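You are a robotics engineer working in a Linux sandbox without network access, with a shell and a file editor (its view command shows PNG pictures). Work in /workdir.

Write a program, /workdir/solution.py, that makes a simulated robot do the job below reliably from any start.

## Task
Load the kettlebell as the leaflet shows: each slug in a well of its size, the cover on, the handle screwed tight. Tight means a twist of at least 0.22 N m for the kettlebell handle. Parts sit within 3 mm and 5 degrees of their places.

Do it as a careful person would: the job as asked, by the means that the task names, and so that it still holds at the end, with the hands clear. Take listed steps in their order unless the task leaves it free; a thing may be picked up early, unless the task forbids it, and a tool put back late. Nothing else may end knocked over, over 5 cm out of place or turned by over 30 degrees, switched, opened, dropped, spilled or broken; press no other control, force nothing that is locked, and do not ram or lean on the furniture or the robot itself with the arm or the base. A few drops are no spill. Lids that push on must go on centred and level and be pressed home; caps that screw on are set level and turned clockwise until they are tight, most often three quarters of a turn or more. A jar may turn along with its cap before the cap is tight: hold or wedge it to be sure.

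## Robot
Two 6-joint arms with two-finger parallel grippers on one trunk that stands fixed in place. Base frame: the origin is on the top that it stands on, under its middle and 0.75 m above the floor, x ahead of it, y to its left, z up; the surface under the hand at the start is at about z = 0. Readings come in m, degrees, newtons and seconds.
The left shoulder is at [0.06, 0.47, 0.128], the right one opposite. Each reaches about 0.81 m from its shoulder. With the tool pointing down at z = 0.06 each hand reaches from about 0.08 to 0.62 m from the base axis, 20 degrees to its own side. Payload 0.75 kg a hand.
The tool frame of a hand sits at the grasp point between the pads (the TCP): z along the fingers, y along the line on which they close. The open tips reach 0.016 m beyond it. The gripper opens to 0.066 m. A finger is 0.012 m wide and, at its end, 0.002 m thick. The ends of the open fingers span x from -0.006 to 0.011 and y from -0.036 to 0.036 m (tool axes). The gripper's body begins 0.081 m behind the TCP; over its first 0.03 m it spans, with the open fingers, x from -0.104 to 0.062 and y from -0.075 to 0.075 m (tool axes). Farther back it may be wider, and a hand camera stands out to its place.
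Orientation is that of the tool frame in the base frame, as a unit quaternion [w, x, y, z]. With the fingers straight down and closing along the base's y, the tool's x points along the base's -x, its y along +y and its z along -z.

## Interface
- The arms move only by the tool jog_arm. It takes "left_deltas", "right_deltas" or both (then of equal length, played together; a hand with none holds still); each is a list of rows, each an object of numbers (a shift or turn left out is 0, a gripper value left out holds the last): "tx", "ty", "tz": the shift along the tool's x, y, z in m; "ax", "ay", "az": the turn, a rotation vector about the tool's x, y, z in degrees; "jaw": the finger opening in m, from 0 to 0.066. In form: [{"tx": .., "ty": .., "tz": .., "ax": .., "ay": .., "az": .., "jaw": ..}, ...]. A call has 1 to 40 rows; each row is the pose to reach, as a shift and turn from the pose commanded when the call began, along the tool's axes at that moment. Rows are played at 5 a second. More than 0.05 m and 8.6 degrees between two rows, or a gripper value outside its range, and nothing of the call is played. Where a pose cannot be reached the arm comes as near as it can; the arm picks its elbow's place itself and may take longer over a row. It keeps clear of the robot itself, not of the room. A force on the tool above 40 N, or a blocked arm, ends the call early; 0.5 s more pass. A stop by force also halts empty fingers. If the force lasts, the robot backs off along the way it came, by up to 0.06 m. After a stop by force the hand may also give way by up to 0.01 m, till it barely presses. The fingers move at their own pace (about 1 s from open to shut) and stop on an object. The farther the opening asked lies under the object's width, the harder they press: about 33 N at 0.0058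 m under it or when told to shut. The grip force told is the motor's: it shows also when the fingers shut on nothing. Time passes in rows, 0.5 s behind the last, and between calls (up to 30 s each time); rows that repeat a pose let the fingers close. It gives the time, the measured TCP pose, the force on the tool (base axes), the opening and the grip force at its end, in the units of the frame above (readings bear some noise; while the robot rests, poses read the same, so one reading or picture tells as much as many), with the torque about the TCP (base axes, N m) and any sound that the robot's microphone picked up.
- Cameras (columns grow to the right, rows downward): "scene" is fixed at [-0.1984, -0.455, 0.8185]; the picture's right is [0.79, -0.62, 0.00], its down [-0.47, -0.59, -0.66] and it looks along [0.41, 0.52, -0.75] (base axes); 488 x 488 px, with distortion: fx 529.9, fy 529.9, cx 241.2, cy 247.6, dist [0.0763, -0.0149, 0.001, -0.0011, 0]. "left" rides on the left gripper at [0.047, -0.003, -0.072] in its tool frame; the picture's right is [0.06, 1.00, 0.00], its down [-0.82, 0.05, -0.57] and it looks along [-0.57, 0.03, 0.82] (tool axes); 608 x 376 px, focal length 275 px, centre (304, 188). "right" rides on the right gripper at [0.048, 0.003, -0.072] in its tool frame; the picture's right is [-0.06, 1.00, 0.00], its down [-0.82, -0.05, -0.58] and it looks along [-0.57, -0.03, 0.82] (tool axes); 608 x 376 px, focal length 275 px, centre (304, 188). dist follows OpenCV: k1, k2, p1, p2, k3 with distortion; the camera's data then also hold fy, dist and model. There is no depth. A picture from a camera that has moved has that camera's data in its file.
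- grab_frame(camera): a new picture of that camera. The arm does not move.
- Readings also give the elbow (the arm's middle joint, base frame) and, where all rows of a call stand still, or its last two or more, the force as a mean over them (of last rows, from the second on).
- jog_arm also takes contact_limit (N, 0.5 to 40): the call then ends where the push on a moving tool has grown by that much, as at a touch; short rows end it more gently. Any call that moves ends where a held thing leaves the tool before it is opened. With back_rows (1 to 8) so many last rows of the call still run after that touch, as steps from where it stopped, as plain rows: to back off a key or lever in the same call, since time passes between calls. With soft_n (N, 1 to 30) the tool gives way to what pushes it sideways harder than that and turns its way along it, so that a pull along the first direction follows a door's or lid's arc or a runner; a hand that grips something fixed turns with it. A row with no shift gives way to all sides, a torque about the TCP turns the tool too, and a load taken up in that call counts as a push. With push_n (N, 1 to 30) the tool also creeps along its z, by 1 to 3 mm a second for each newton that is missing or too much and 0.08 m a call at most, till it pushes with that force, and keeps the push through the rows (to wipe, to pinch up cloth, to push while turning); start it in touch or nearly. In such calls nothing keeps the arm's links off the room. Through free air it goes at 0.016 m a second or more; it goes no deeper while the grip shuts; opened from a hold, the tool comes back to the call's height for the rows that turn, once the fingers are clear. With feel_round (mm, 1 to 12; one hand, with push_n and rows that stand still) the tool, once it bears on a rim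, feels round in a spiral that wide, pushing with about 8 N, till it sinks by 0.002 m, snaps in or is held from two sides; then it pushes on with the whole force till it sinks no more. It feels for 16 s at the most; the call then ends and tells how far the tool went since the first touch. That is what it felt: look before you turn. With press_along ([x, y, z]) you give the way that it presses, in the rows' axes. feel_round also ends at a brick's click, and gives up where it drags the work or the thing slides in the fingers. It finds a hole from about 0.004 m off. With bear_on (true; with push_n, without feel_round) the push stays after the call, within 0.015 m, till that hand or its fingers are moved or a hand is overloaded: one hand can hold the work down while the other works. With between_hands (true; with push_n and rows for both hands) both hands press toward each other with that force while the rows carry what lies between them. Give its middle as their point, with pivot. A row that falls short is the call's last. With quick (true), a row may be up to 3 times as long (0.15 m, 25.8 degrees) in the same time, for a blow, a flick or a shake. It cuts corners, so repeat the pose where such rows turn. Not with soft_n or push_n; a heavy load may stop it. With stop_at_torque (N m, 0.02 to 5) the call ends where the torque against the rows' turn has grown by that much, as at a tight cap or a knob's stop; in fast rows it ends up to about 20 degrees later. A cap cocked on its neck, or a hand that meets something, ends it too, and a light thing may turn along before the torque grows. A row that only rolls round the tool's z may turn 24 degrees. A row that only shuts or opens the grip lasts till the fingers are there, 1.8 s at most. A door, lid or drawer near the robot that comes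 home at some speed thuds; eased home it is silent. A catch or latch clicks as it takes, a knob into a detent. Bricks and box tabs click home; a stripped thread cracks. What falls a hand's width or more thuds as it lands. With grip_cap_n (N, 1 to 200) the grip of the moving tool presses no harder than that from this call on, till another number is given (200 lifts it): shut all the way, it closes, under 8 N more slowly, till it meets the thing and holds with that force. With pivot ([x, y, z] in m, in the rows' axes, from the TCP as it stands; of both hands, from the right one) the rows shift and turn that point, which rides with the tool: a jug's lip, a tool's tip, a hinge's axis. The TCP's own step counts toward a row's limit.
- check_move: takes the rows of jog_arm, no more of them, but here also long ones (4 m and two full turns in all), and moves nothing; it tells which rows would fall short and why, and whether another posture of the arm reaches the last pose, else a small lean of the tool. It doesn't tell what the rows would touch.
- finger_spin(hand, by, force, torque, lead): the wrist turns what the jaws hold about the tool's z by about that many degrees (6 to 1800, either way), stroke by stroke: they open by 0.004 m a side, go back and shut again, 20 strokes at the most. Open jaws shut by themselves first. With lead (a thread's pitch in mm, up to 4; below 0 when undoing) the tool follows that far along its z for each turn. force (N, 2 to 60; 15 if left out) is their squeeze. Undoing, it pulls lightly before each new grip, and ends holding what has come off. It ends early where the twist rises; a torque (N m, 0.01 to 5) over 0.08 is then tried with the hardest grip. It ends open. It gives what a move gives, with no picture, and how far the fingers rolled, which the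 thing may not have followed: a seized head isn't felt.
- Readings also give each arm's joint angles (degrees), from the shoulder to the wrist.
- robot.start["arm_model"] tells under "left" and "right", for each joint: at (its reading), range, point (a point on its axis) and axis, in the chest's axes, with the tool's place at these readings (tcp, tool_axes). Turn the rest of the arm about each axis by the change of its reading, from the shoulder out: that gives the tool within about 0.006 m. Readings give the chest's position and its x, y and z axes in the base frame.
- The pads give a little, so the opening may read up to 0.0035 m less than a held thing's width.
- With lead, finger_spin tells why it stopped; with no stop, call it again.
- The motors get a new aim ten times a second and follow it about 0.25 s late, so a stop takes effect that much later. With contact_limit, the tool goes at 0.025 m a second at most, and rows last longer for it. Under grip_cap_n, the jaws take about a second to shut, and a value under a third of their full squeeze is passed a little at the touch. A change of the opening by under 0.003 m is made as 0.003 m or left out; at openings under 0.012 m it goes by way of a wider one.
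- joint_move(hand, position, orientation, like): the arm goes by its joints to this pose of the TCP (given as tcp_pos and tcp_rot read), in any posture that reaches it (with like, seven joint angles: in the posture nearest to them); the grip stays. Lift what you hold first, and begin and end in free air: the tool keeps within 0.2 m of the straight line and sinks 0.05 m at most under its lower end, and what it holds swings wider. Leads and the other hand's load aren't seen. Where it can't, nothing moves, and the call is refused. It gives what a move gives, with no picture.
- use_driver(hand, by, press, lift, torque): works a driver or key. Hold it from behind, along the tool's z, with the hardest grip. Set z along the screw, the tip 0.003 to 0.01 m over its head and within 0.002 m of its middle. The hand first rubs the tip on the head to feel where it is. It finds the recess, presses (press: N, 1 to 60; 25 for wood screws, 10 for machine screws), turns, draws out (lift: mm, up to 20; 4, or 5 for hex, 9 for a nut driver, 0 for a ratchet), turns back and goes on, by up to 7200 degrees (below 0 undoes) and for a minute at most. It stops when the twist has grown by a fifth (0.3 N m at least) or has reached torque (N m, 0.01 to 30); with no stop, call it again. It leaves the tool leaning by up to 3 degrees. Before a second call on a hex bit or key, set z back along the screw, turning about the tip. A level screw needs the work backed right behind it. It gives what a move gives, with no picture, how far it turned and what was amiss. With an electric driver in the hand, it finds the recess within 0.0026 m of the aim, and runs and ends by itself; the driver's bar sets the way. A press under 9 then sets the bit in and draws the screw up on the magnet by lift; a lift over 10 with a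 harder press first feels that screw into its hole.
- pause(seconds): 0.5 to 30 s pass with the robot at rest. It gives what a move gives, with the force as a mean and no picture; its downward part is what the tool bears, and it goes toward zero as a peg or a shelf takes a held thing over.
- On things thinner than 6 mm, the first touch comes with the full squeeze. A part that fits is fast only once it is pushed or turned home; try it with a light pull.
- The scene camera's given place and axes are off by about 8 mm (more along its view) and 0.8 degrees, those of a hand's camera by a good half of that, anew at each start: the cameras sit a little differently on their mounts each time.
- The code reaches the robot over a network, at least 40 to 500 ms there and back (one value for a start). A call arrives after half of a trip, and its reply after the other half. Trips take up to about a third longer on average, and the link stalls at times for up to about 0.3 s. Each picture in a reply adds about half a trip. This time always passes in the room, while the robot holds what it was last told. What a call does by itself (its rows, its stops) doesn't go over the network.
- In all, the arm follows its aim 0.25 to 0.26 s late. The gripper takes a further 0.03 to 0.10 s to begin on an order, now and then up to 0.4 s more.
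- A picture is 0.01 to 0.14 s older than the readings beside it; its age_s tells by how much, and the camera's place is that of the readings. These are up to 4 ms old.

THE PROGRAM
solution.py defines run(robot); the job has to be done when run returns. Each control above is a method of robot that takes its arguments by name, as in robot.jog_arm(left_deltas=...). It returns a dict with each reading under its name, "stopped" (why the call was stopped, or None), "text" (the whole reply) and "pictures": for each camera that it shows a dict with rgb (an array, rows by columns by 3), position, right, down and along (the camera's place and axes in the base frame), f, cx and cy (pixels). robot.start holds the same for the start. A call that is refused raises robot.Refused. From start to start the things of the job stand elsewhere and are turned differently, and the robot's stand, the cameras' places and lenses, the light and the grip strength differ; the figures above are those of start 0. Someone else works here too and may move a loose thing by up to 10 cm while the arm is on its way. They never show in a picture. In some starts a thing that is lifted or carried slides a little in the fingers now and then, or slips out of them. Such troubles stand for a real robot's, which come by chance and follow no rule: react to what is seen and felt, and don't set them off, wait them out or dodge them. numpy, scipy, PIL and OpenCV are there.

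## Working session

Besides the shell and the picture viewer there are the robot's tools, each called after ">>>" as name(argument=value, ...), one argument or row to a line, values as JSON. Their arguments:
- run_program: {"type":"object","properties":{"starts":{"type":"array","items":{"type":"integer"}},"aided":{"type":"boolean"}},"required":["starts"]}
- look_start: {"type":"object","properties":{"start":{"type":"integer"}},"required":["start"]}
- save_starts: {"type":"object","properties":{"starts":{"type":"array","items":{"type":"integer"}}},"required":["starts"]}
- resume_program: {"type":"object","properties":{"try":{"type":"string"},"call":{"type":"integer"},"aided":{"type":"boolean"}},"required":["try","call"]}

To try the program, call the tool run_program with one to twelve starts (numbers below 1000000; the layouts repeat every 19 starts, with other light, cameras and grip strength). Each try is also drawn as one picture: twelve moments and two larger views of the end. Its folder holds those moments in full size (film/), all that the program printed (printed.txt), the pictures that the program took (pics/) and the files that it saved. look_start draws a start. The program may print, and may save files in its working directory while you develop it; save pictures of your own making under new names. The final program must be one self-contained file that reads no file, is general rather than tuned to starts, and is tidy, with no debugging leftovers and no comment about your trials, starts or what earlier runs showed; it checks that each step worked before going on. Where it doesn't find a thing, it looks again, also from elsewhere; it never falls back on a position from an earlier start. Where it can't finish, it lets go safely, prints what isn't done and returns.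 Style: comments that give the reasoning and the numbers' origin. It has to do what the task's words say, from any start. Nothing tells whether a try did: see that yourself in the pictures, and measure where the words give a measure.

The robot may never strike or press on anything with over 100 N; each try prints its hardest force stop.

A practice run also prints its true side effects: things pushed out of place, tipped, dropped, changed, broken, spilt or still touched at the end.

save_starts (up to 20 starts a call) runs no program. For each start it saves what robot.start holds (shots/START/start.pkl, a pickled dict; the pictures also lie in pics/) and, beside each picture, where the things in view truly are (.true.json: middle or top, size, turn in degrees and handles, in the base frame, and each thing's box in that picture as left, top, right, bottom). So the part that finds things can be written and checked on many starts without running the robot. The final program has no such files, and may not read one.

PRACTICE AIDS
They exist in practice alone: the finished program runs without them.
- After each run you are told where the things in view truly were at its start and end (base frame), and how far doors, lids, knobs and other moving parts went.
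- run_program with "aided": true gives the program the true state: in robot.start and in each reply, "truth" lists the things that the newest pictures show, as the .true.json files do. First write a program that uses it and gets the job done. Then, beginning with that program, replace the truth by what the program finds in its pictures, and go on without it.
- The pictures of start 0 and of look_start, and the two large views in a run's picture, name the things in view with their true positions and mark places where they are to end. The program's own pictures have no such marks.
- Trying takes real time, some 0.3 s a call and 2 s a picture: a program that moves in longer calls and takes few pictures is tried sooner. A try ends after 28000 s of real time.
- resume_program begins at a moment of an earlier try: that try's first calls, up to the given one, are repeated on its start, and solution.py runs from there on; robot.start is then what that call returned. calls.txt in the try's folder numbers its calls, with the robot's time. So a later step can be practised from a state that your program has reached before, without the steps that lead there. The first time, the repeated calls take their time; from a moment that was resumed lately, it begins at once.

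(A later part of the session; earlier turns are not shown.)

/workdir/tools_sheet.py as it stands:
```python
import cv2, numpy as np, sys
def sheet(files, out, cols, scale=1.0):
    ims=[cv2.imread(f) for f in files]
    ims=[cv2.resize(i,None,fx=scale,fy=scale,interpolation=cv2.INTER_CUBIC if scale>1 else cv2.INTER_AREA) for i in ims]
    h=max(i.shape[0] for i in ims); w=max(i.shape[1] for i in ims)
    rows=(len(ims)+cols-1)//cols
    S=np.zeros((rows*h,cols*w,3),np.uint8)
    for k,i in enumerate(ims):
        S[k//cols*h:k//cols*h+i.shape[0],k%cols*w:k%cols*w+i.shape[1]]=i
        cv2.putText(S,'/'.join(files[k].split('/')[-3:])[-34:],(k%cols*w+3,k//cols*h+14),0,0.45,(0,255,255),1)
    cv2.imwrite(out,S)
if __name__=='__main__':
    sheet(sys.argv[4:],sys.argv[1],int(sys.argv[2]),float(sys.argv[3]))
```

View /workdir/v/a.png

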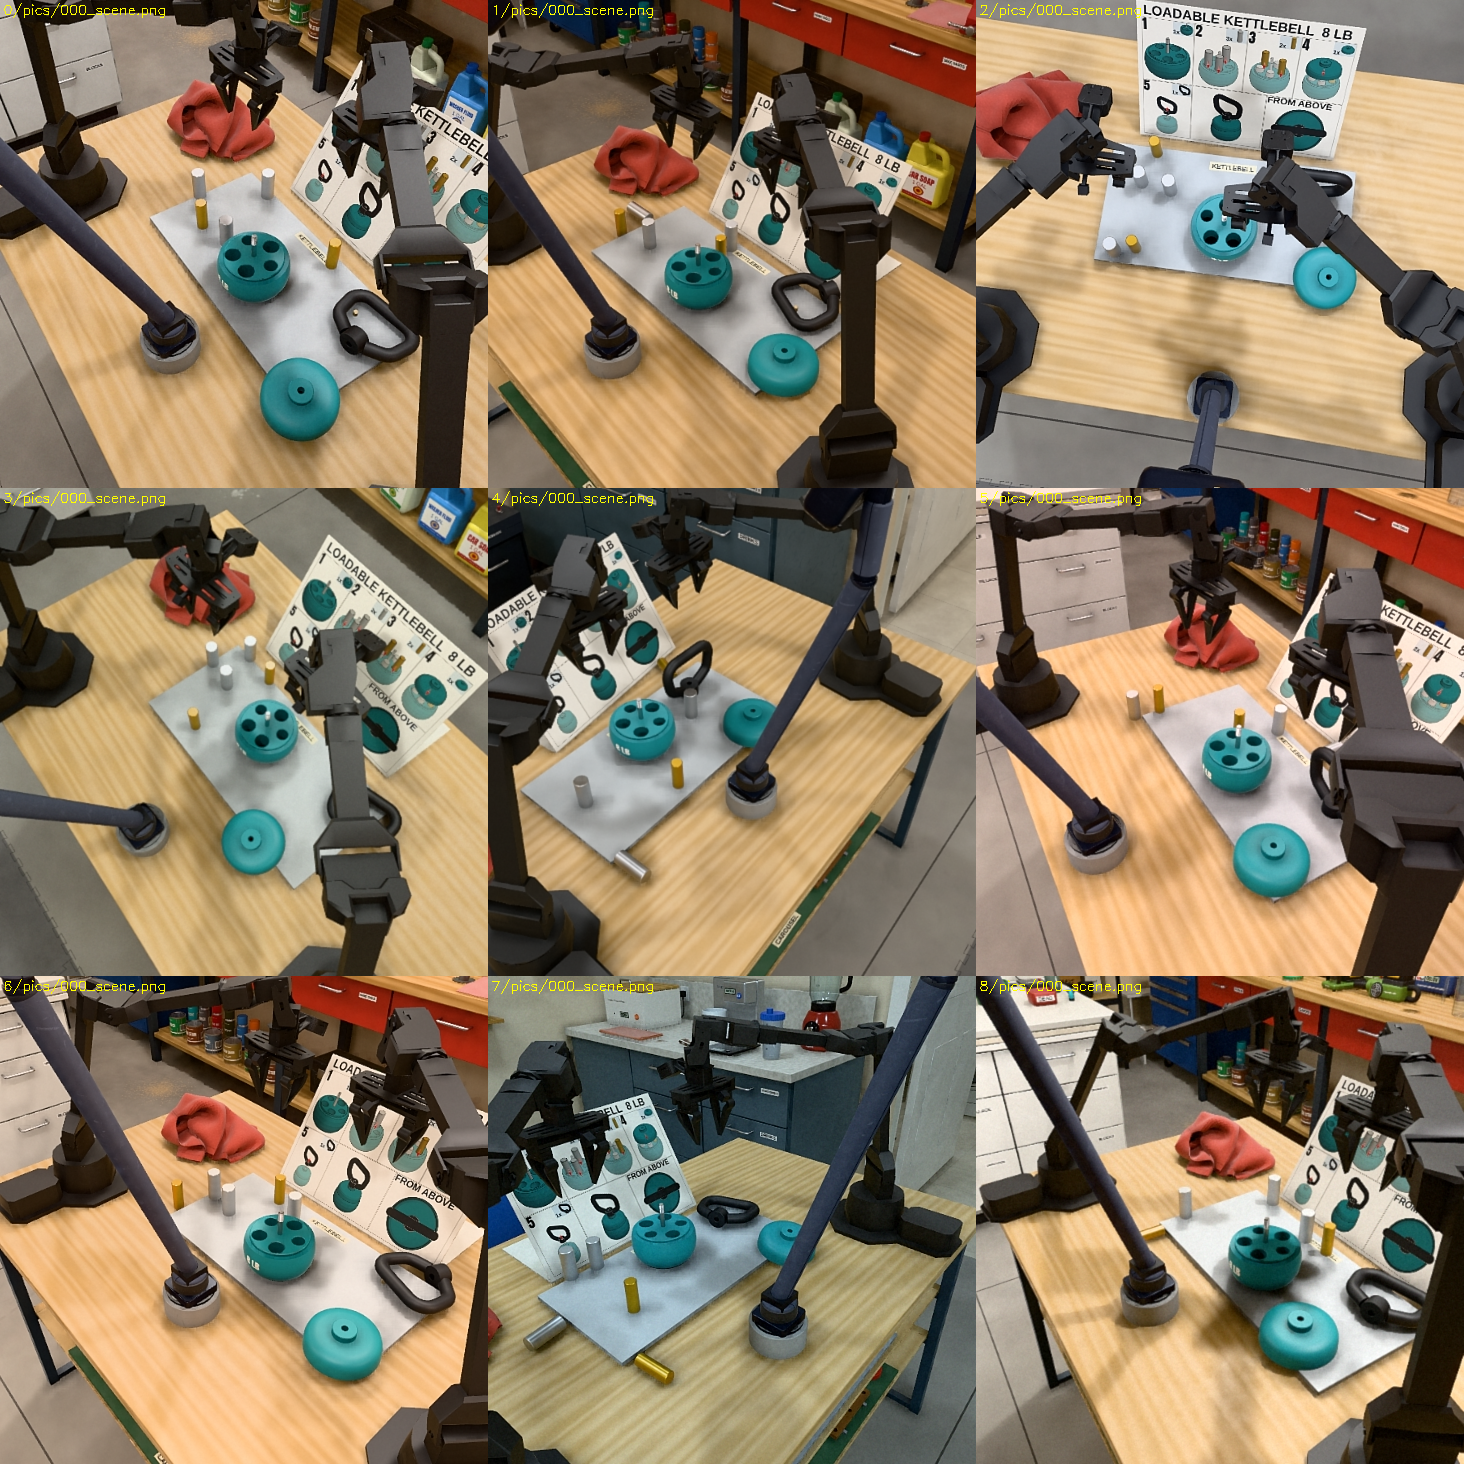

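View /workdir/v/b.png

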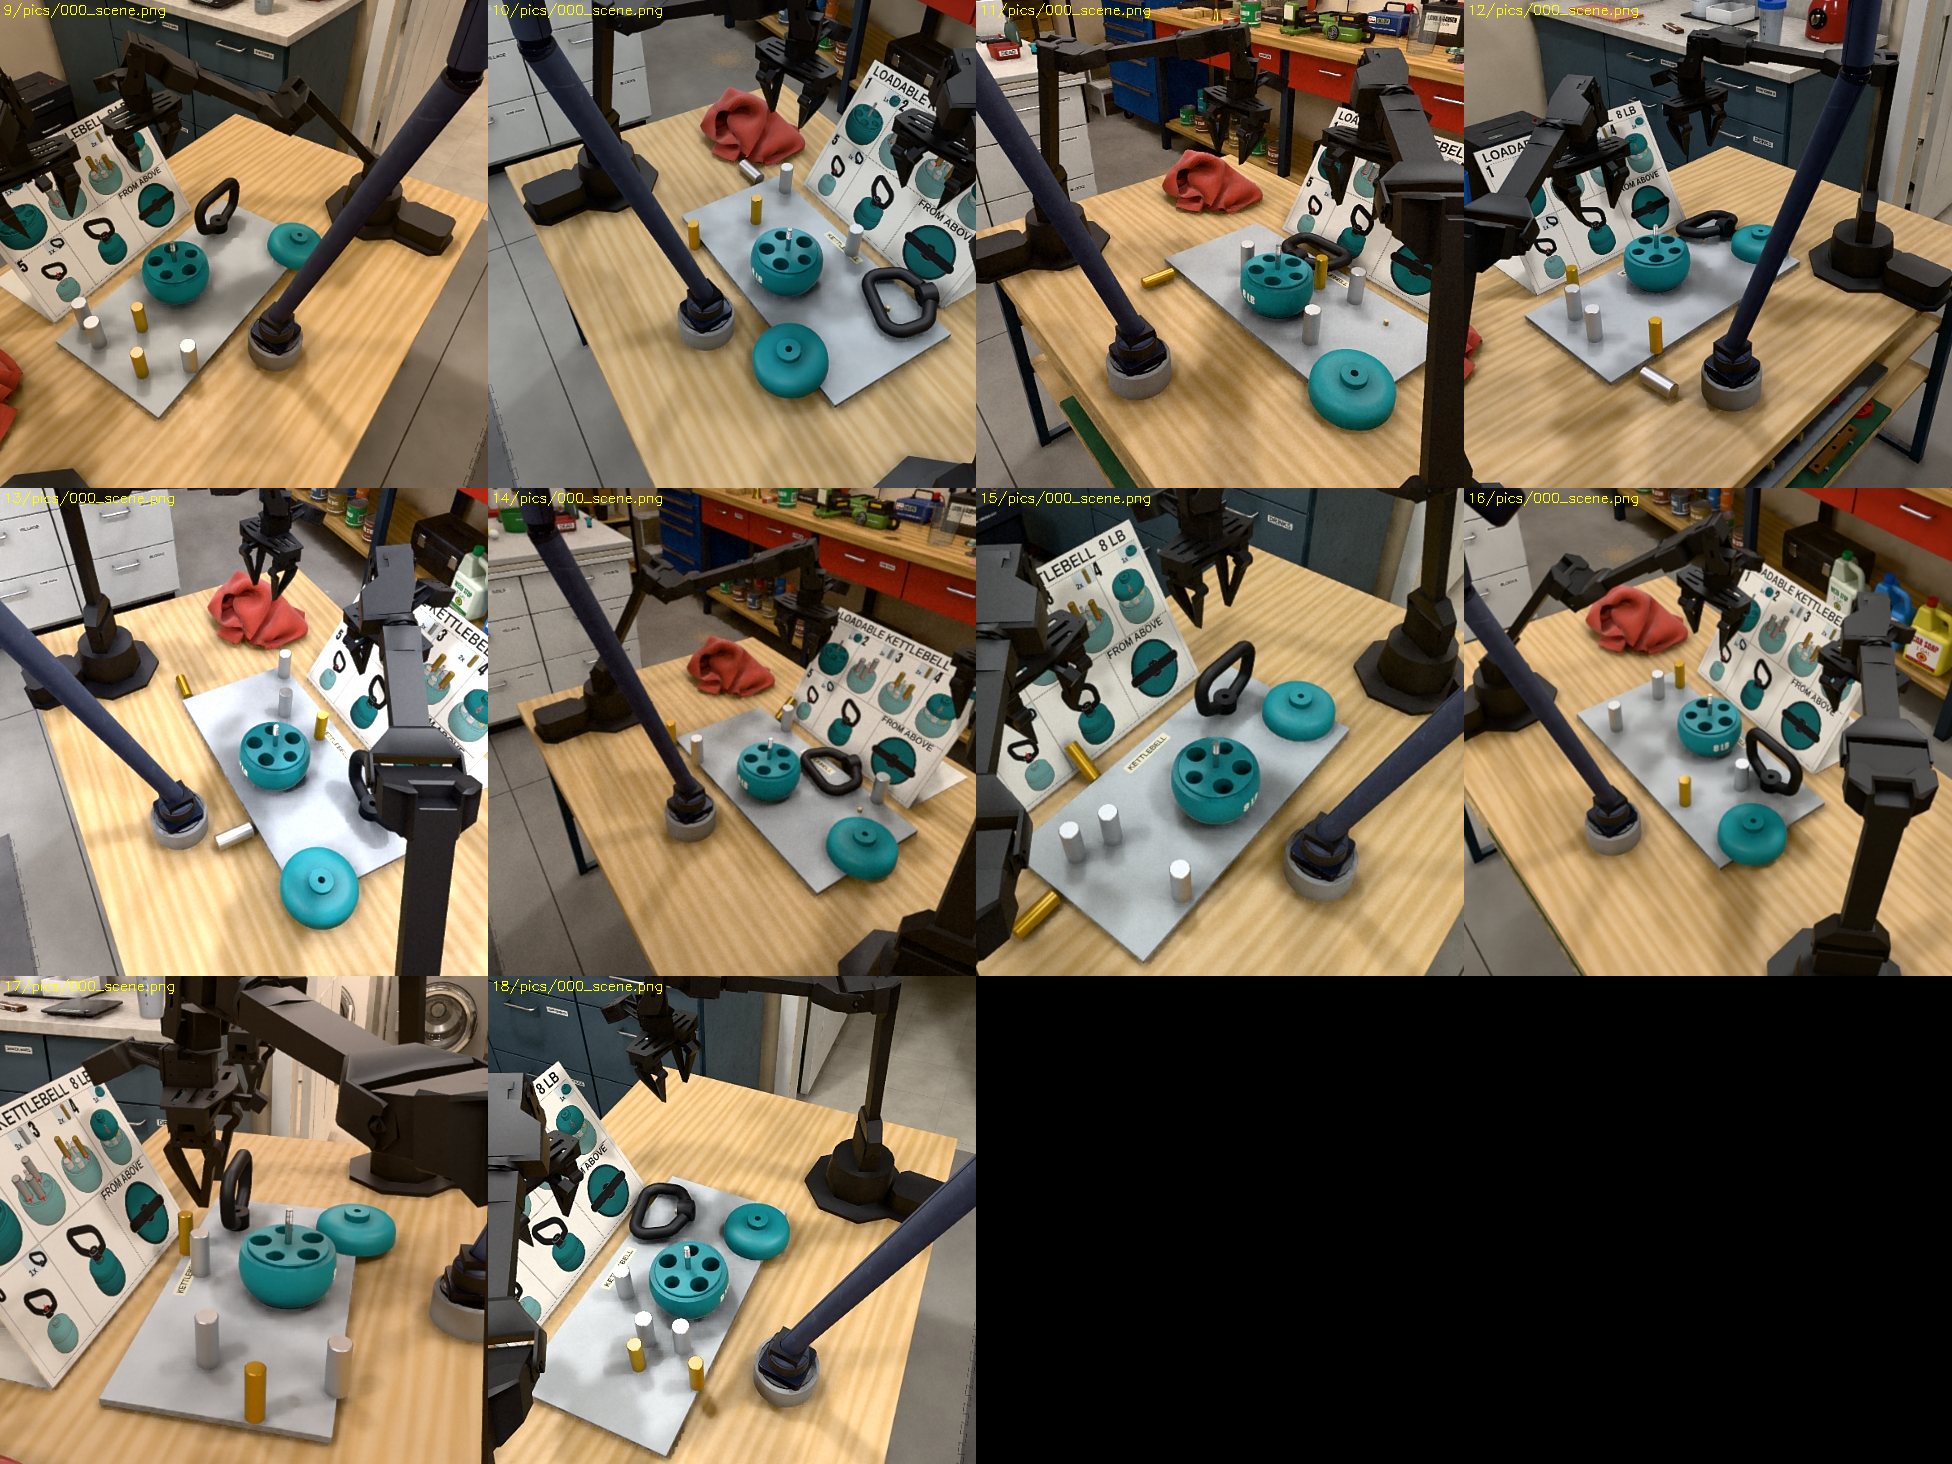

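>>> look_start(
  start=2,
)

```text
time_s: 0.0
left_tcp_pos: [0.3414, 0.2424, 0.2548]
left_tcp_rot: [-0.005, 0.0, 1.0, 0.004]
left_ft_force: [-0.2, -0.9, 0.3]
left_wrist_torque: [-0.01, 0.01, 0.0]
left_opening: 0.066
left_gripper_force: 0.1
left_joint angles: [39.0, 1.2, 0.0, 83.5, 0.0, 96.0, 39.0]
left_elbow: [0.1108, 0.4289, 0.427]
right_tcp_pos: [0.285, -0.055, 0.2872]
right_tcp_rot: [-0.004, -0.001, 1.0, -0.007]
right_ft_force: [-1.0, -1.4, -1.4]
right_wrist_torque: [0.05, -0.03, -0.01]
right_opening: 0.066
right_gripper_force: 0.0
right_joint angles: [61.5, 31.4, 0.0, 32.1, 0.0, 117.5, 61.4]
right_elbow: [0.159, -0.2879, 0.3529]
chest position: [-0.0, -0.0, 0.1279]
chest axes: [[1.0, 0.0002, 0.0], [-0.0002, 1.0, 0.0], [0.0, 0.0, 1.0]]
pictures: runs/002_start2/pics/000_scene.png, runs/002_start2/pics/000_right.png, runs/002_start2/pics/000_left.png
```

```bash
cd /workdir; python3 tools_sheet.py v/a.png 3 1 shots/{0,1,2,3,4,5,6,7,8}/pics/000_{left,right}.png; python3 - <<'E'
import cv2
i=cv2.imread('shots/2/pics/000_scene.png')[0:170,150:410]
a=cv2.resize(i,None,fx=5,fy=5,interpolation=cv2.INTER_CUBIC)
cv2.imwrite('v/b.png',a)
i=cv2.imread('shots/17/pics/000_scene.png')[150:470,150:430]
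a=cv2.resize(i,None,fx=4,fy=4,interpolation=cv2.INTER_CUBIC)
cv2.imwrite('v/c.png',a)
E
```

```text
(no output)
```

View /workdir/v/b.png

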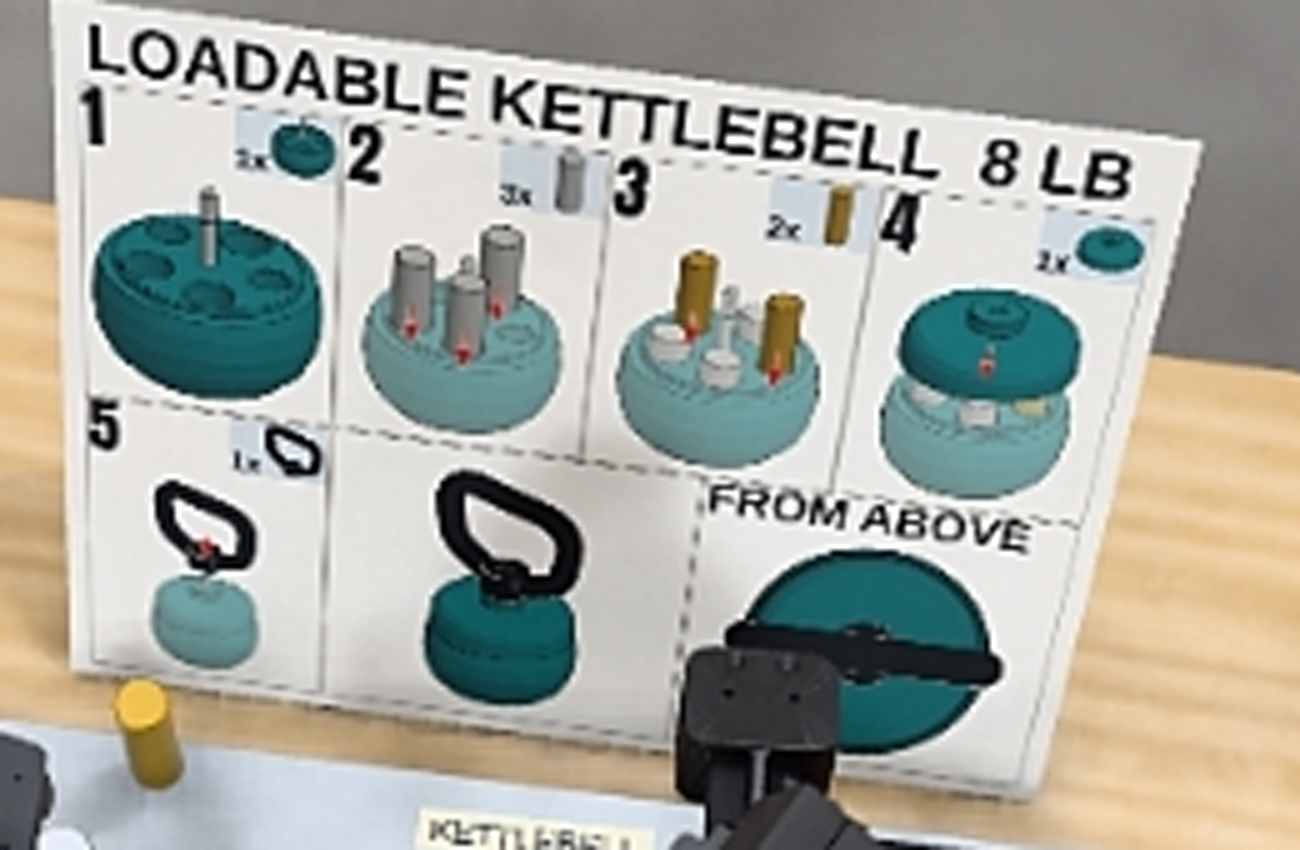

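View /workdir/v/c.png

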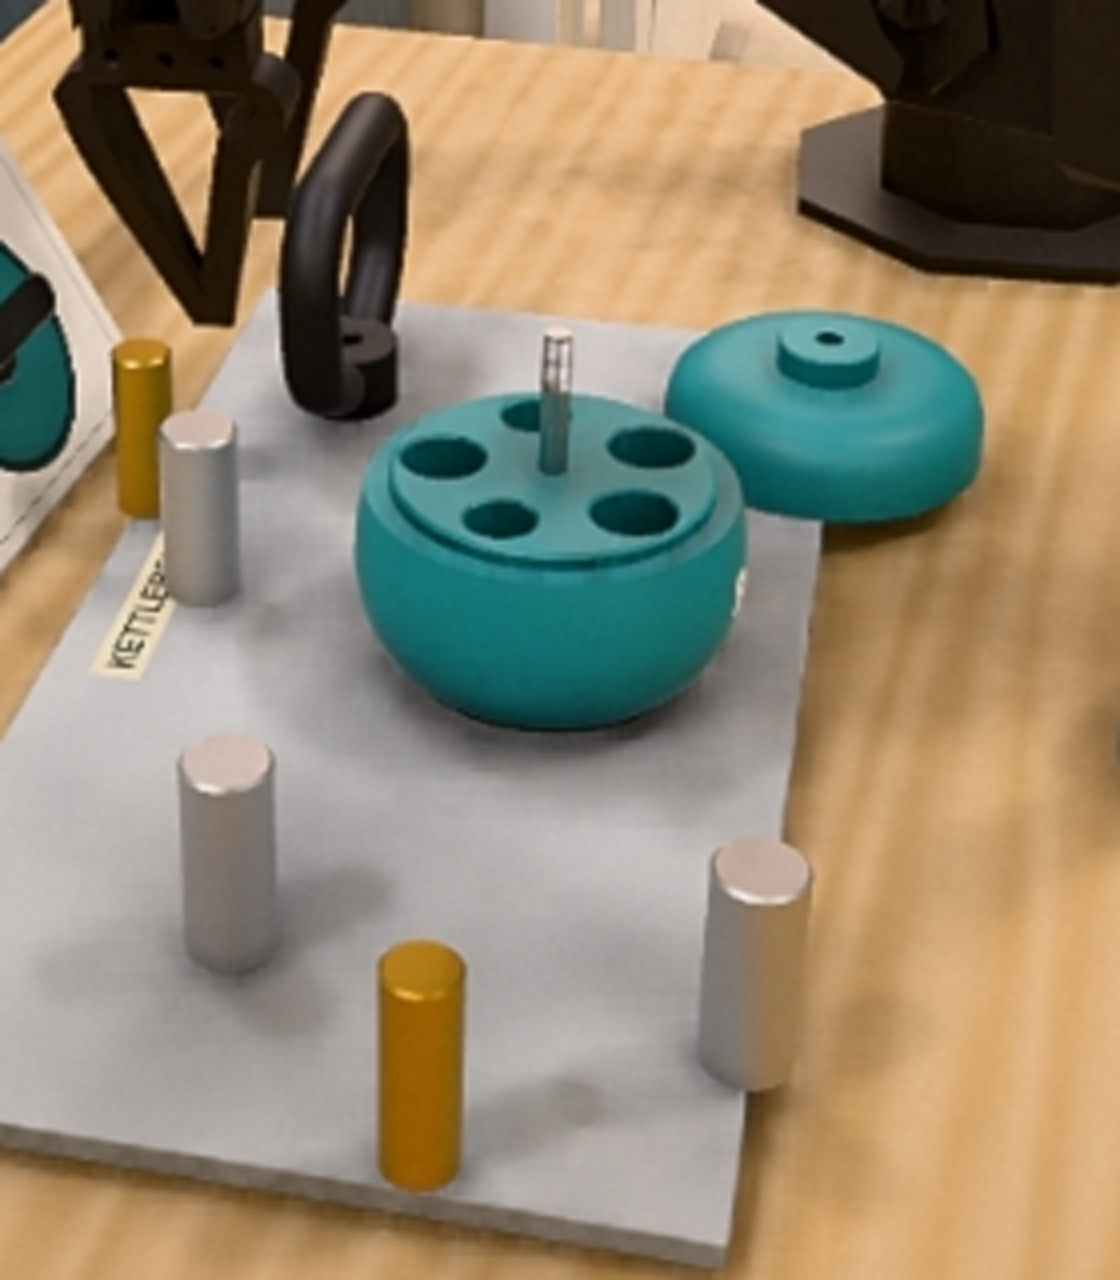

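View /workdir/runs/002_start2/pics/000_scene.png

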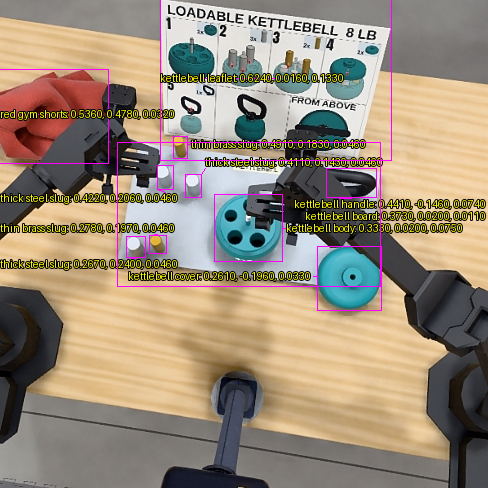

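```bash
cd /workdir; python3 tools_sheet.py v/a.png 3 0.8 shots/{2,4,7,9,12,14}/pics/000_{left,right}.png; cat shots/2/pics/000_right.true.json; ls runs runs/*
```

```text
{"time_s": 0.0, "things": [{"name": "kettlebell body", "centre": [0.333, 0.02, 0.075], "size": [0.136, 0.136, 0.126], "yaw": -91.0, "tilt": 0, "foot_top_z": [0.012, 0.138], "box": [309, 43, 437, 172]}, {"name": "thick steel slug", "centre": [0.267, 0.24, 0.046], "size": [0.028, 0.028, 0.068], "yaw": -90.0, "tilt": 0, "foot_top_z": [0.012, 0.08], "box": [546, 25, 608, 59]}, {"name": "thin brass slug", "centre": [0.278, 0.197, 0.046], "size": [0.023, 0.023, 0.068], "yaw": -39.0, "tilt": 0, "foot_top_z": [0.012, 0.08], "box": [508, 40, 578, 70]}, {"name": "thick steel slug", "centre": [0.422, 0.206, 0.046], "size": [0.028, 0.028, 0.068], "yaw": 130.0, "tilt": 0, "foot_top_z": [0.012, 0.08]}, {"name": "thick steel slug", "centre": [0.411, 0.143, 0.046], "size": [0.028, 0.028, 0.068], "yaw": 177.0, "tilt": 0, "foot_top_z": [0.012, 0.08]}, {"name": "thin brass slug", "centre": [0.491, 0.183, 0.046], "size": [0.023, 0.023, 0.068], "yaw": -74.0, "tilt": 0, "foot_top_z": [0.012, 0.08]}, {"name": "kettlebell cover", "centre": [0.261, -0.196, 0.033], "size": [0.128, 0.128, 0.046], "yaw": -178.0, "tilt": 10, "foot_top_z": [-0.004, 0.071], "box": [108, 0, 234, 105]}, {"name": "kettlebell handle", "centre": [0.441, -0.146, 0.074], "size": [0.161, 0.04, 0.124], "yaw": -91.0, "tilt": 0, "foot_top_z": [0.012, 0.136], "box": [189, 168, 293, 240]}, {"name": "kettlebell board", "centre": [0.373, 0.02, 0.011], "size": [0.52, 0.26, 0.022], "yaw": -91.0, "tilt": 0, "foot_top_z": [0.0, 0.022], "box": [152, 16, 602, 214]}, {"name": "red gym shorts", "centre": [0.536, 0.478, 0.032], "corners": [[0.429, 0.541, 0.036], [0.497, 0.35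, 0.002], [0.658, 0.426, 0.008], [0.574, 0.601, 0.005]], "top_z": 0.113, "own_corners": [[0.494, 0.488, 0.001], [0.501, 0.364, 0.002], [0.607, 0.36, 0.006], [0.634, 0.488, 0.002]], "lies_open": 0.18, "neck": [0.563, 0.403, 0.001], "box": [530, 228, 608, 272]}, {"name": "kettlebell leaflet", "centre": [0.624, 0.016, 0.133], "size": [0.42, 0.193, 0.265], "yaw": -91.0, "tilt": 0, "foot_top_z": [0.0, 0.265], "box": [200, 220, 504, 376]}]}runs:
002_start2

runs/002_start2:
pics
```

View /workdir/v/a.png

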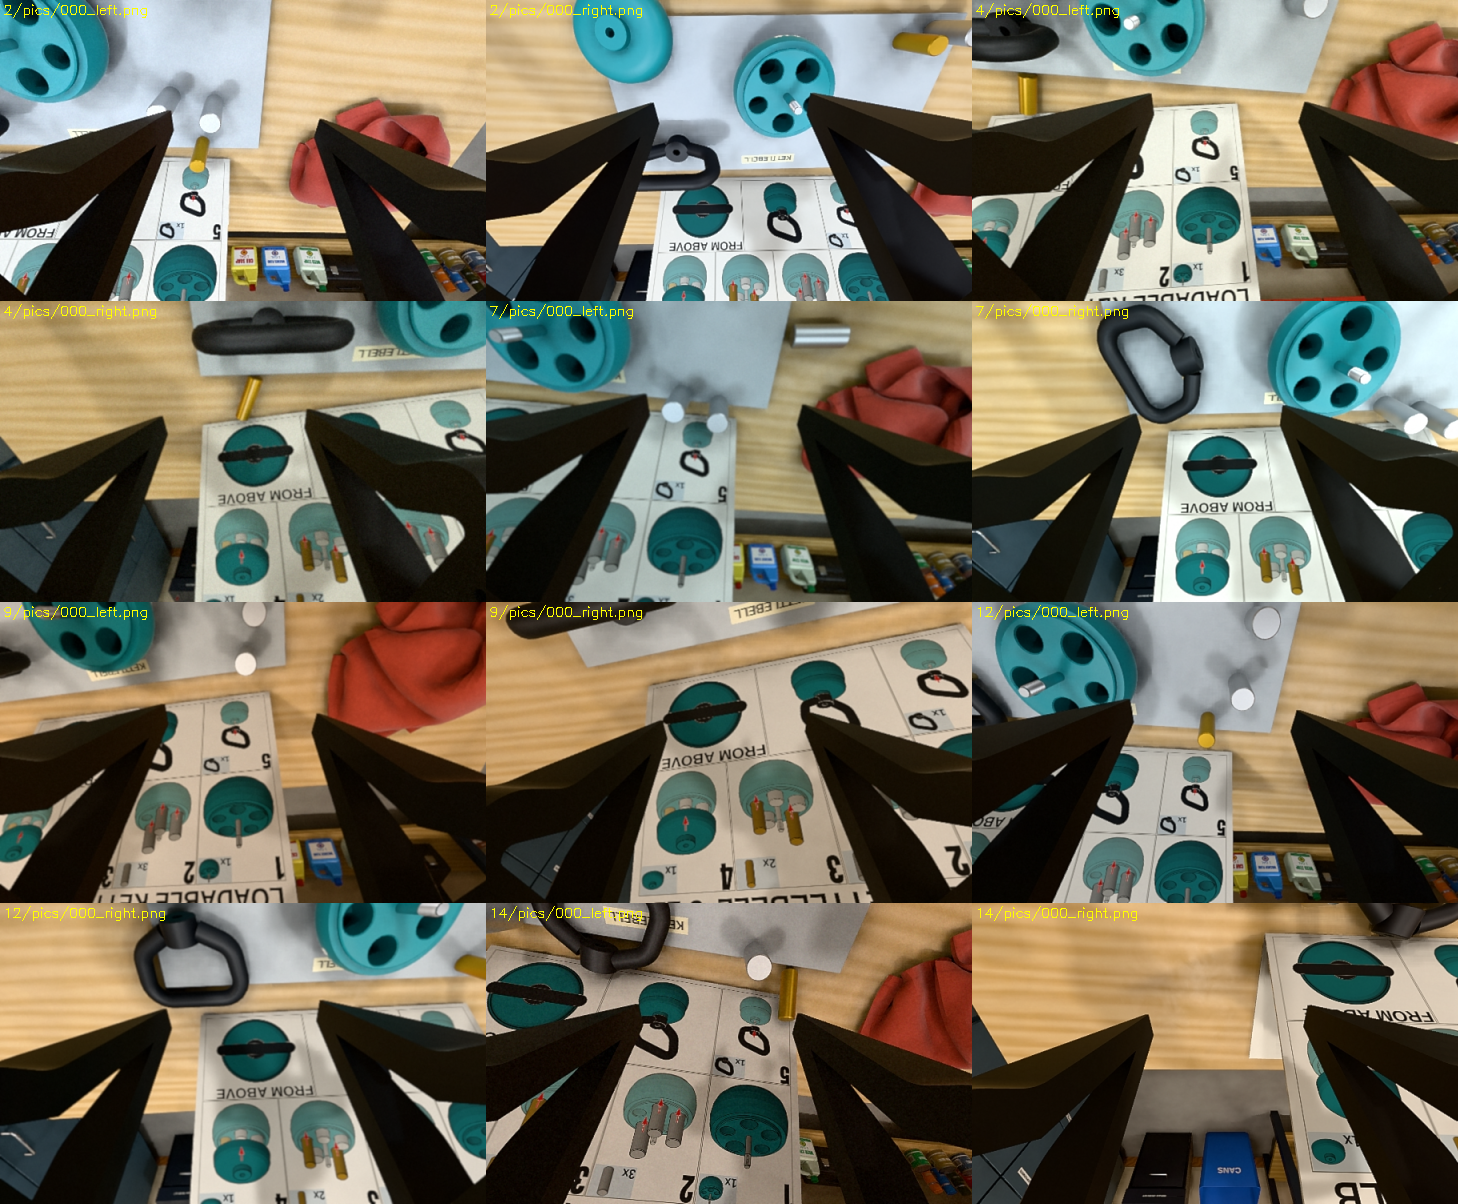

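```bash
cd /workdir; cat > solution.py <<'E'
import numpy as np, os, sys, time, pickle
from scipy.spatial.transform import Rotation as Rot
def q(R):
    x,y,z,w=Rot.from_matrix(R).as_quat(); return [float(w),float(x),float(y),float(z)]
def run(robot):
    print(os.getcwd(), os.listdir('.'), sys.version, os.cpu_count(), os.path.exists('/workdir/tools_sheet.py'), __file__ if '__file__' in globals() else None)
    print([m for m in dir(robot) if not m.startswith('_')])
    log=[]
    def call(name,**k):
        t=time.time()
        try:
            r=getattr(robot,name)(**k)
        except robot.Refused as e:
            print('REFUSED',name,e); return None
        print('==',name,{a:(b if len(str(b))<200 else '...') for a,b in k.items()},round(time.time()-t,2),'keys',[x for x in r.keys()] if len(log)<4 else '',list(r.get('pictures',{}).keys()))
        print(r['text'] if len(log)<8 else '')
        return r
    r=call('jog_arm',left_deltas=[dict(tx=0.03,tz=-0.02),dict(tx=0.06,tz=-0.04)]); log.append(r)
    r=call('grab_frame',camera='left'); log.append(r)
    r=call('pause',seconds=0.5); log.append(r)
    D=np.diag([-1.,1,-1])
    r=call('joint_move',hand='left',position=[0.15,0.15,0.25],orientation=q(D)); log.append(r)
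    r=call('check_move',left_deltas=[dict(tx=-0.6)]); log.append(r)
    r=call('jog_arm',left_deltas=[dict(jaw=0.03)],right_deltas=[dict(jaw=0.03)]); log.append(r)
    r=call('jog_arm',left_deltas=[dict(jaw=0.0)],right_deltas=[dict(jaw=0.0)]); log.append(r)
    r=call('grab_frame',camera='scene'); log.append(r)
    pickle.dump([{k:v for k,v in r.items() if k!='pictures'} for r in log if r],open('log.pkl','wb'))
E
```

```text
(no output)
```

>>> run_program(
  starts=[0],
  aided=true,
)

```text
start 0: the program ran to its end; ended at 9 s after 8 calls; force stops 0; side effects: none; picture: runs/003_start0/film.png
truly, at the start (base frame, m): kettlebell body middle [0.2, 0.021, 0.075], turned -95.0 degrees; thick steel slug middle [0.255, 0.274, 0.046], turned 68.0 degrees; thin brass slug middle [0.206, 0.196, 0.046], turned 122.0 degrees; thick steel slug middle [0.217, 0.127, 0.046], turned -6.0 degrees; thick steel slug middle [0.37, 0.181, 0.046], turned 105.0 degrees; thin brass slug middle [0.341, -0.046, 0.046], turned -112.0 degrees; kettlebell cover middle [0.104, -0.212, 0.031], turned 42.0 degrees; kettlebell handle middle [0.29, -0.195, 0.029], turned 91.0 degrees; kettlebell leaflet middle [0.508, -0.044, 0.133], turned -95.0 degrees; kettlebell board middle [0.239, 0.017, 0.011], turned -95.0 degrees; red gym shorts middle [0.435, 0.45, 0.032], its own corners (two of the hem, then the upper outer ends) [[0.392, 0.461, 0.001], [0.394, 0.337, 0.002], [0.5, 0.328, 0.006], [0.533, 0.455, 0.002]], the middle of its top edge [0.458, 0.374, 0.001], 18% lying open
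truly, at the end (base frame, m): kettlebell body middle [0.2, 0.021, 0.075], turned -95.0 degrees; thick steel slug middle [0.255, 0.274, 0.046], turned 68.0 degrees; thin brass slug middle [0.206, 0.196, 0.046], turned 122.0 degrees; thick steel slug middle [0.217, 0.127, 0.046], turned -6.0 degrees; thick steel slug middle [0.37, 0.181, 0.046], turned 105.0 degrees; thin brass slug middle [0.341, -0.046, 0.046], turned -112.0 degrees; kettlebell cover middle [0.104, -0.212, 0.031], turned 42.0 degrees; kettlebell handle middle [0.29, -0.195, 0.029], turned 91.0 degrees; kettlebell leaflet middle [0.508, -0.044, 0.133], turned -95.0 degrees; kettlebell board middle [0.239, 0.017, 0.011], turned -95.0 degrees
ght_gripper_force: 0.0
right_joint angles: [54.0, 31.9, 0.0, 38.6, 0.0, 110.5, 53.9]
right_elbow: [0.1829, -0.3009, 0.3511]
chest position: [-0.0003, 0.0, 0.1278]
chest axes: [[1.0, 0.0, 0.0], [0.0, 1.0, 0.0], [0.0, 0.0, 1.0]]
== check_move {'left_deltas': [{'tx': -0.6}]} 0.43 keys  []
left hand would fall short: row 1 (row 1: the arm is stretched; short by 0.289 m and 0.0 degrees; no clear posture reaches the last pose from here)
== jog_arm {'left_deltas': [{'jaw': 0.03}], 'right_deltas': [{'jaw': 0.03}]} 1.28 keys  []
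time_s: 6.5
left_tcp_pos: [0.151, 0.1474, 0.2403]
left_tcp_rot: [-0.004, -0.001, 1.0, 0.015]
left_ft_force: [1.4, -4.9, 2.6]
left_mean force: [1.56, -4.48, 1.85]
left_wrist_torque: [0.04, 0.05, -0.01]
left_opening: 0.03
left_gripper_force: 0.1
left_joint angles: [74.3, -3.4, 0.0, 91.7, 0.0, 93.5, 74.4]
left_elbow: [0.071, 0.43, 0.4309]
right_tcp_pos: [0.3469, -0.0747, 0.2517]
right_tcp_rot: [-0.004, -0.001, 1.0, -0.007]
right_ft_force: [0.1, -0.2, 0.0]
right_mean force: [0.79, 1.11, 0.63]
right_wrist_torque: [0.04, -0.01, -0.01]
right_opening: 0.03
right_gripper_force: 0.0
right_joint angles: [54.0, 31.9, 0.0, 38.7, 0.0, 110.5, 53.9]
right_elbow: [0.1829, -0.3009, 0.3511]
left joints allow a turn about the tool's z of: [250.0, -100.0]
right joints allow a turn about the tool's z of: [120.0, -220.0]
chest position: [-0.0003, 0.0, 0.1278]
chest axes: [[1.0, 0.0, 0.0], [0.0, 1.0, 0.0], [0.0, 0.0, 1.0]]
== jog_arm {'left_deltas': [{'jaw': 0.0}], 'right_deltas': [{'jaw': 0.0}]} 1.68 keys  []
time_s: 8.1
left_tcp_pos: [0.151, 0.1474, 0.2403]
left_tcp_rot: [-0.004, -0.001, 1.0, 0.015]
left_ft_force: [2.7, -2.7, 1.3]
left_mean force: [1.21, -4.01, 1.24]
left_wrist_torque: [0.09, 0.03, 0.02]
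left_opening: 0.0
left_gripper_force: 26.0
left_joint angles: [74.3, -3.4, 0.0, 91.7, 0.0, 93.5, 74.4]
left_elbow: [0.071, 0.43, 0.4309]
right_tcp_pos: [0.3469, -0.0747, 0.2517]
right_tcp_rot: [-0.004, -0.001, 1.0, -0.007]
right_ft_force: [0.2, 1.3, -0.3]
right_mean force: [-0.15, 0.2, -0.19]
right_wrist_torque: [0.03, -0.01, 0.03]
right_opening: 0.0
right_gripper_force: 25.6
right_joint angles: [54.0, 31.9, 0.0, 38.7, 0.0, 110.5, 53.9]
right_elbow: [0.1829, -0.3009, 0.3511]
left joints allow a turn about the tool's z of: [250.0, -100.0]
right joints allow a turn about the tool's z of: [120.0, -220.0]
chest position: [-0.0003, 0.0, 0.1278]
chest axes: [[1.0, 0.0, 0.0], [0.0, 1.0, 0.0], [0.0, 0.0, 1.0]]
== grab_frame {'camera': 'scene'} 0.9 keys  ['scene']
taken
```

```bash
cd /workdir; ls -R runs/003_start0 | head -40; head -c 6000 runs/003_start0/printed.txt; cat runs/003_start0/calls.txt
```

```text
runs/003_start0:
calls.txt
film
film.png
log.pkl
pics
printed.txt
solution.py

runs/003_start0/film:
00_0s.png
01_0s.png
02_6s.png
03_6s.png
04_6s.png
05_6s.png
06_8s.png
07_8s.png
08_8s.png
09_8s.png
10_9s.png
11_9s.png

runs/003_start0/pics:
000_left.json
000_left.png
000_right.json
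000_right.png
000_scene.json
000_scene.png
002_left.json
002_left.png
009_scene.json
009_scene.png
/workdir/runs/003_start0 ['.link', 'solution.py', 'printed.txt', 'pics'] 3.13.15 (main, Aug  5 2026, 12:25:43) [GCC 15.3.0] 2 True solution.py
['Refused', 'start']
== jog_arm {'left_deltas': [{'tx': 0.03, 'tz': -0.02}, {'tx': 0.06, 'tz': -0.04}]} 1.1 keys ['stopped', 'text', 'time_s', 'left_tcp_pos', 'left_tcp_rot', 'left_ft_force', 'left_wrist_torque', 'left_opening', 'left_gripper_force', 'left_joint angles', 'left_elbow', 'right_tcp_pos', 'right_tcp_rot', 'right_ft_force', 'right_wrist_torque', 'right_opening', 'right_gripper_force', 'right_joint angles', 'right_elbow', "left joints allow a turn about the tool's z of", 'chest position', 'chest axes', 'truth', 'pictures'] []
time_s: 1.1
left_tcp_pos: [0.2489, 0.1806, 0.2885]
left_tcp_rot: [-0.009, 0.001, 1.0, 0.016]
left_ft_force: [0.4, 0.5, -3.5]
left_wrist_torque: [-0.13, -0.07, -0.06]
left_opening: 0.0659
left_gripper_force: 0.0
left_joint angles: [56.9, -0.2, 0.0, 78.6, -0.1, 103.6, 56.7]
left_elbow: [0.0923, 0.4209, 0.4281]
right_tcp_pos: [0.3469, -0.0747, 0.2518]
right_tcp_rot: [-0.004, -0.001, 1.0, -0.007]
right_ft_force: [3.1, 5.5, 4.5]
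right_wrist_torque: [-0.12, 0.15, -0.01]
right_opening: 0.0659
right_gripper_force: 0.1
right_joint angles: [54.0, 31.9, 0.0, 38.6, 0.0, 110.5, 53.9]
right_elbow: [0.1829, -0.3009, 0.3511]
left joints allow a turn about the tool's z of: [230.0, -110.0]
chest position: [-0.0003, 0.0, 0.1278]
chest axes: [[1.0, 0.0, 0.0], [0.0, 1.0, 0.0], [0.0, 0.0, 1.0]]
== grab_frame {'camera': 'left'} 1.01 keys ['stopped', 'text', 'taken', 'truth', 'pictures'] ['left']
taken
== pause {'seconds': 0.5} 1.24 keys ['stopped', 'text', 'time_s', 'left_tcp_pos', 'left_tcp_rot', 'left_ft_force', 'left_mean force', 'left_wrist_torque', 'left_opening', 'left_gripper_force', 'left_joint angles', 'left_elbow', 'right_tcp_pos', 'right_tcp_rot', 'right_ft_force', 'right_mean force', 'right_wrist_torque', 'right_opening', 'right_gripper_force', 'right_joint angles', 'right_elbow', 'chest position', 'chest axes', 'truth', 'pictures'] []
time_s: 3.1
left_tcp_pos: [0.2481, 0.1805, 0.2889]
left_tcp_rot: [-0.01, 0.002, 1.0, 0.016]
left_ft_force: [1.7, -0.2, -4.5]
left_mean force: [0.6, 0.3, -3.46]
left_wrist_torque: [-0.16, -0.07, 0.0]
left_opening: 0.0659
left_gripper_force: 0.1
left_joint angles: [57.0, -0.2, 0.0, 78.6, -0.1, 103.7, 56.8]
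left_elbow: [0.0923, 0.4209, 0.4281]
right_tcp_pos: [0.3469, -0.0747, 0.2518]
right_tcp_rot: [-0.004, -0.001, 1.0, -0.007]
right_ft_force: [3.7, 5.9, 4.4]
right_mean force: [4.13, 5.56, 3.99]
right_wrist_torque: [-0.15, 0.13, 0.0]
right_opening: 0.0659
right_gripper_force: 0.0
right_joint angles: [54.0, 31.9, 0.0, 38.6, 0.0, 110.5, 53.9]
right_elbow: [0.1829, -0.3009, 0.3511]
chest position: [-0.0003, 0.0, 0.1278]
chest axes: [[1.0, 0.0, 0.0], [0.0, 1.0, 0.0], [0.0, 0.0, 1.0]]
== joint_move {'hand': 'left', 'position': [0.15, 0.15, 0.25], 'orientation': [0.0, 0.0, 1.0, 0.0]} 1.35 keys ['stopped', 'text', 'time_s', 'left_tcp_pos', 'left_tcp_rot', 'left_ft_force', 'left_wrist_torque', 'left_opening', 'left_gripper_force', 'left_joint angles', 'left_elbow', 'right_tcp_pos', 'right_tcp_rot', 'right_ft_force', 'right_wrist_torque', 'right_opening', 'right_gripper_force', 'right_joint angles', 'right_elbow', 'chest position', 'chest axes', 'truth', 'pictures'] []
time_s: 4.6
left_tcp_pos: [0.1533, 0.1478, 0.2406]
left_tcp_rot: [-0.004, -0.002, 1.0, 0.015]
left_ft_force: [1.8, -5.4, 3.5]
left_wrist_torque: [0.13, -0.03, -0.02]
left_opening: 0.0659
left_gripper_force: 0.1
left_joint angles: [73.9, -3.4, 0.0, 91.6, 0.0, 93.6, 74.0]
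left_elbow: [0.072, 0.4301, 0.431]
right_tcp_pos: [0.3469, -0.0747, 0.2518]
right_tcp_rot: [-0.004, -0.001, 1.0, -0.007]
right_ft_force: [3.4, 4.9, 5.1]
right_wrist_torque: [-0.16, 0.09, 0.0]
right_opening: 0.0659
right_gripper_force: 0.0
right_joint angles: [54.0, 31.9, 0.0, 38.6, 0.0, 110.5, 53.9]
right_elbow: [0.1829, -0.3009, 0.3511]
chest position: [-0.0003, 0.0, 0.1278]
chest axes: [[1.0, 0.0, 0.0], [0.0, 1.0, 0.0], [0.0, 0.0, 1.0]]
== check_move {'left_deltas': [{'tx': -0.6}]} 0.43 keys  []
left hand would fall short: row 1 (row 1: the arm is stretched; short by 0.289 m and 0.0 degrees; no clear posture reaches the last pose from here)
== jog_arm {'left_deltas': [{'jaw': 0.03}], 'right_deltas': [{'jaw': 0.03}]} 1.28 keys  []
time_s: 6.5
left_tcp_pos: [0.151, 0.1474, 0.2403]
left_tcp_rot: [-0.004, -0.001, 1.0, 0.015]
left_ft_force: [1.4, -4.9, 2.6]
left_mean force: [1.56, -4.48, 1.85]
left_wrist_torque: [0.04, 0.05, -0.01]
left_opening: 0.03
left_gripper_force: 0.1
left_joint angles: [74.3, -3.4, 0.0, 91.7, 0.0, 93.5, 74.4]
left_elbow: [0.071, 0.43, 0.4309]
right_tcp_pos: [0.3469, -0.0747, 0.2517]
right_tcp_rot: [-0.004, -0.001, 1.0, -0.007]
right_ft_force: [0.1, -0.2, 0.0]
right_mean force: [0.79, 1.11, 0.63]
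right_wrist_torque: [0.04, -0.01, -0.01]
right_opening: 0.03
right_gripper_force: 0.0
right_joint angles: [54.0, 31.9, 0.0, 38.7, 0.0, 110.5, 53.9]
right_elbow: [0.1829, -0.3009, 0.3511]
left joints allow a turn about the tool's z of: [250.0, -100.0]
right joints allow a turn about the tool's z of: [120.0, -220.0]
chest position: [-0.0003, 0.0, 0.1278]
chest axes: [[1.0, 0.0, 0.0], [0.0, 1.0, 0.0], [0.0, 0.0, 1.0]]
== jog_arm {'left_deltas': [{'jaw': 0.0}], 'right_deltas': [{'jaw': 0.0}]} 1.68 keys  []
time_s: 8.1
left_tcp_pos: [0.151, 0.1474, 0.2403]
left_tcp_rot: [-0.004, -0.001, 1.0, 0.015]
left_ft_force: [2.7, -2.7, 1.3]
left_mean force: [1.21, -4.01, 1.24]
left_wrist_torque: [0.09, 0.03, 0.02]
left_opening: 0.0
left_gripper_force: 26.0
left_joint angles: [74.3, -3.4, 0.0, 91.7, 0.0, 93.5, 74.4]
left_elbow: [0.071, 0.43, 0.4309]
right_tcp_pos: [0.3469, -0.0747, 0.2517]
right_tcp_rot: [-0.004, -0.001, 1.0, -0.007]
right_ft_force: [0.2, 1.3, -0.3]
right_mean force: [-0.15, 0.2, -0.19]
right_wrist_torque: [0.03, -0.01, 0.03]
right_opening: 0.0
right_gripper_force: 25.6
right_joint angles: [54.0, 31.9, 0.0, 38.7, 0.0, 110.5, 53.9]
right_elbow: [0.1829, -0.3009, 0.1 1.1 s jog_arm
2 1.5 s grab_frame
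3 3.1 s pause
4 4.6 s joint_move
5 5.0 s check_move
6 6.5 s jog_arm
7 8.1 s jog_arm
8 8.4 s grab_frame
```

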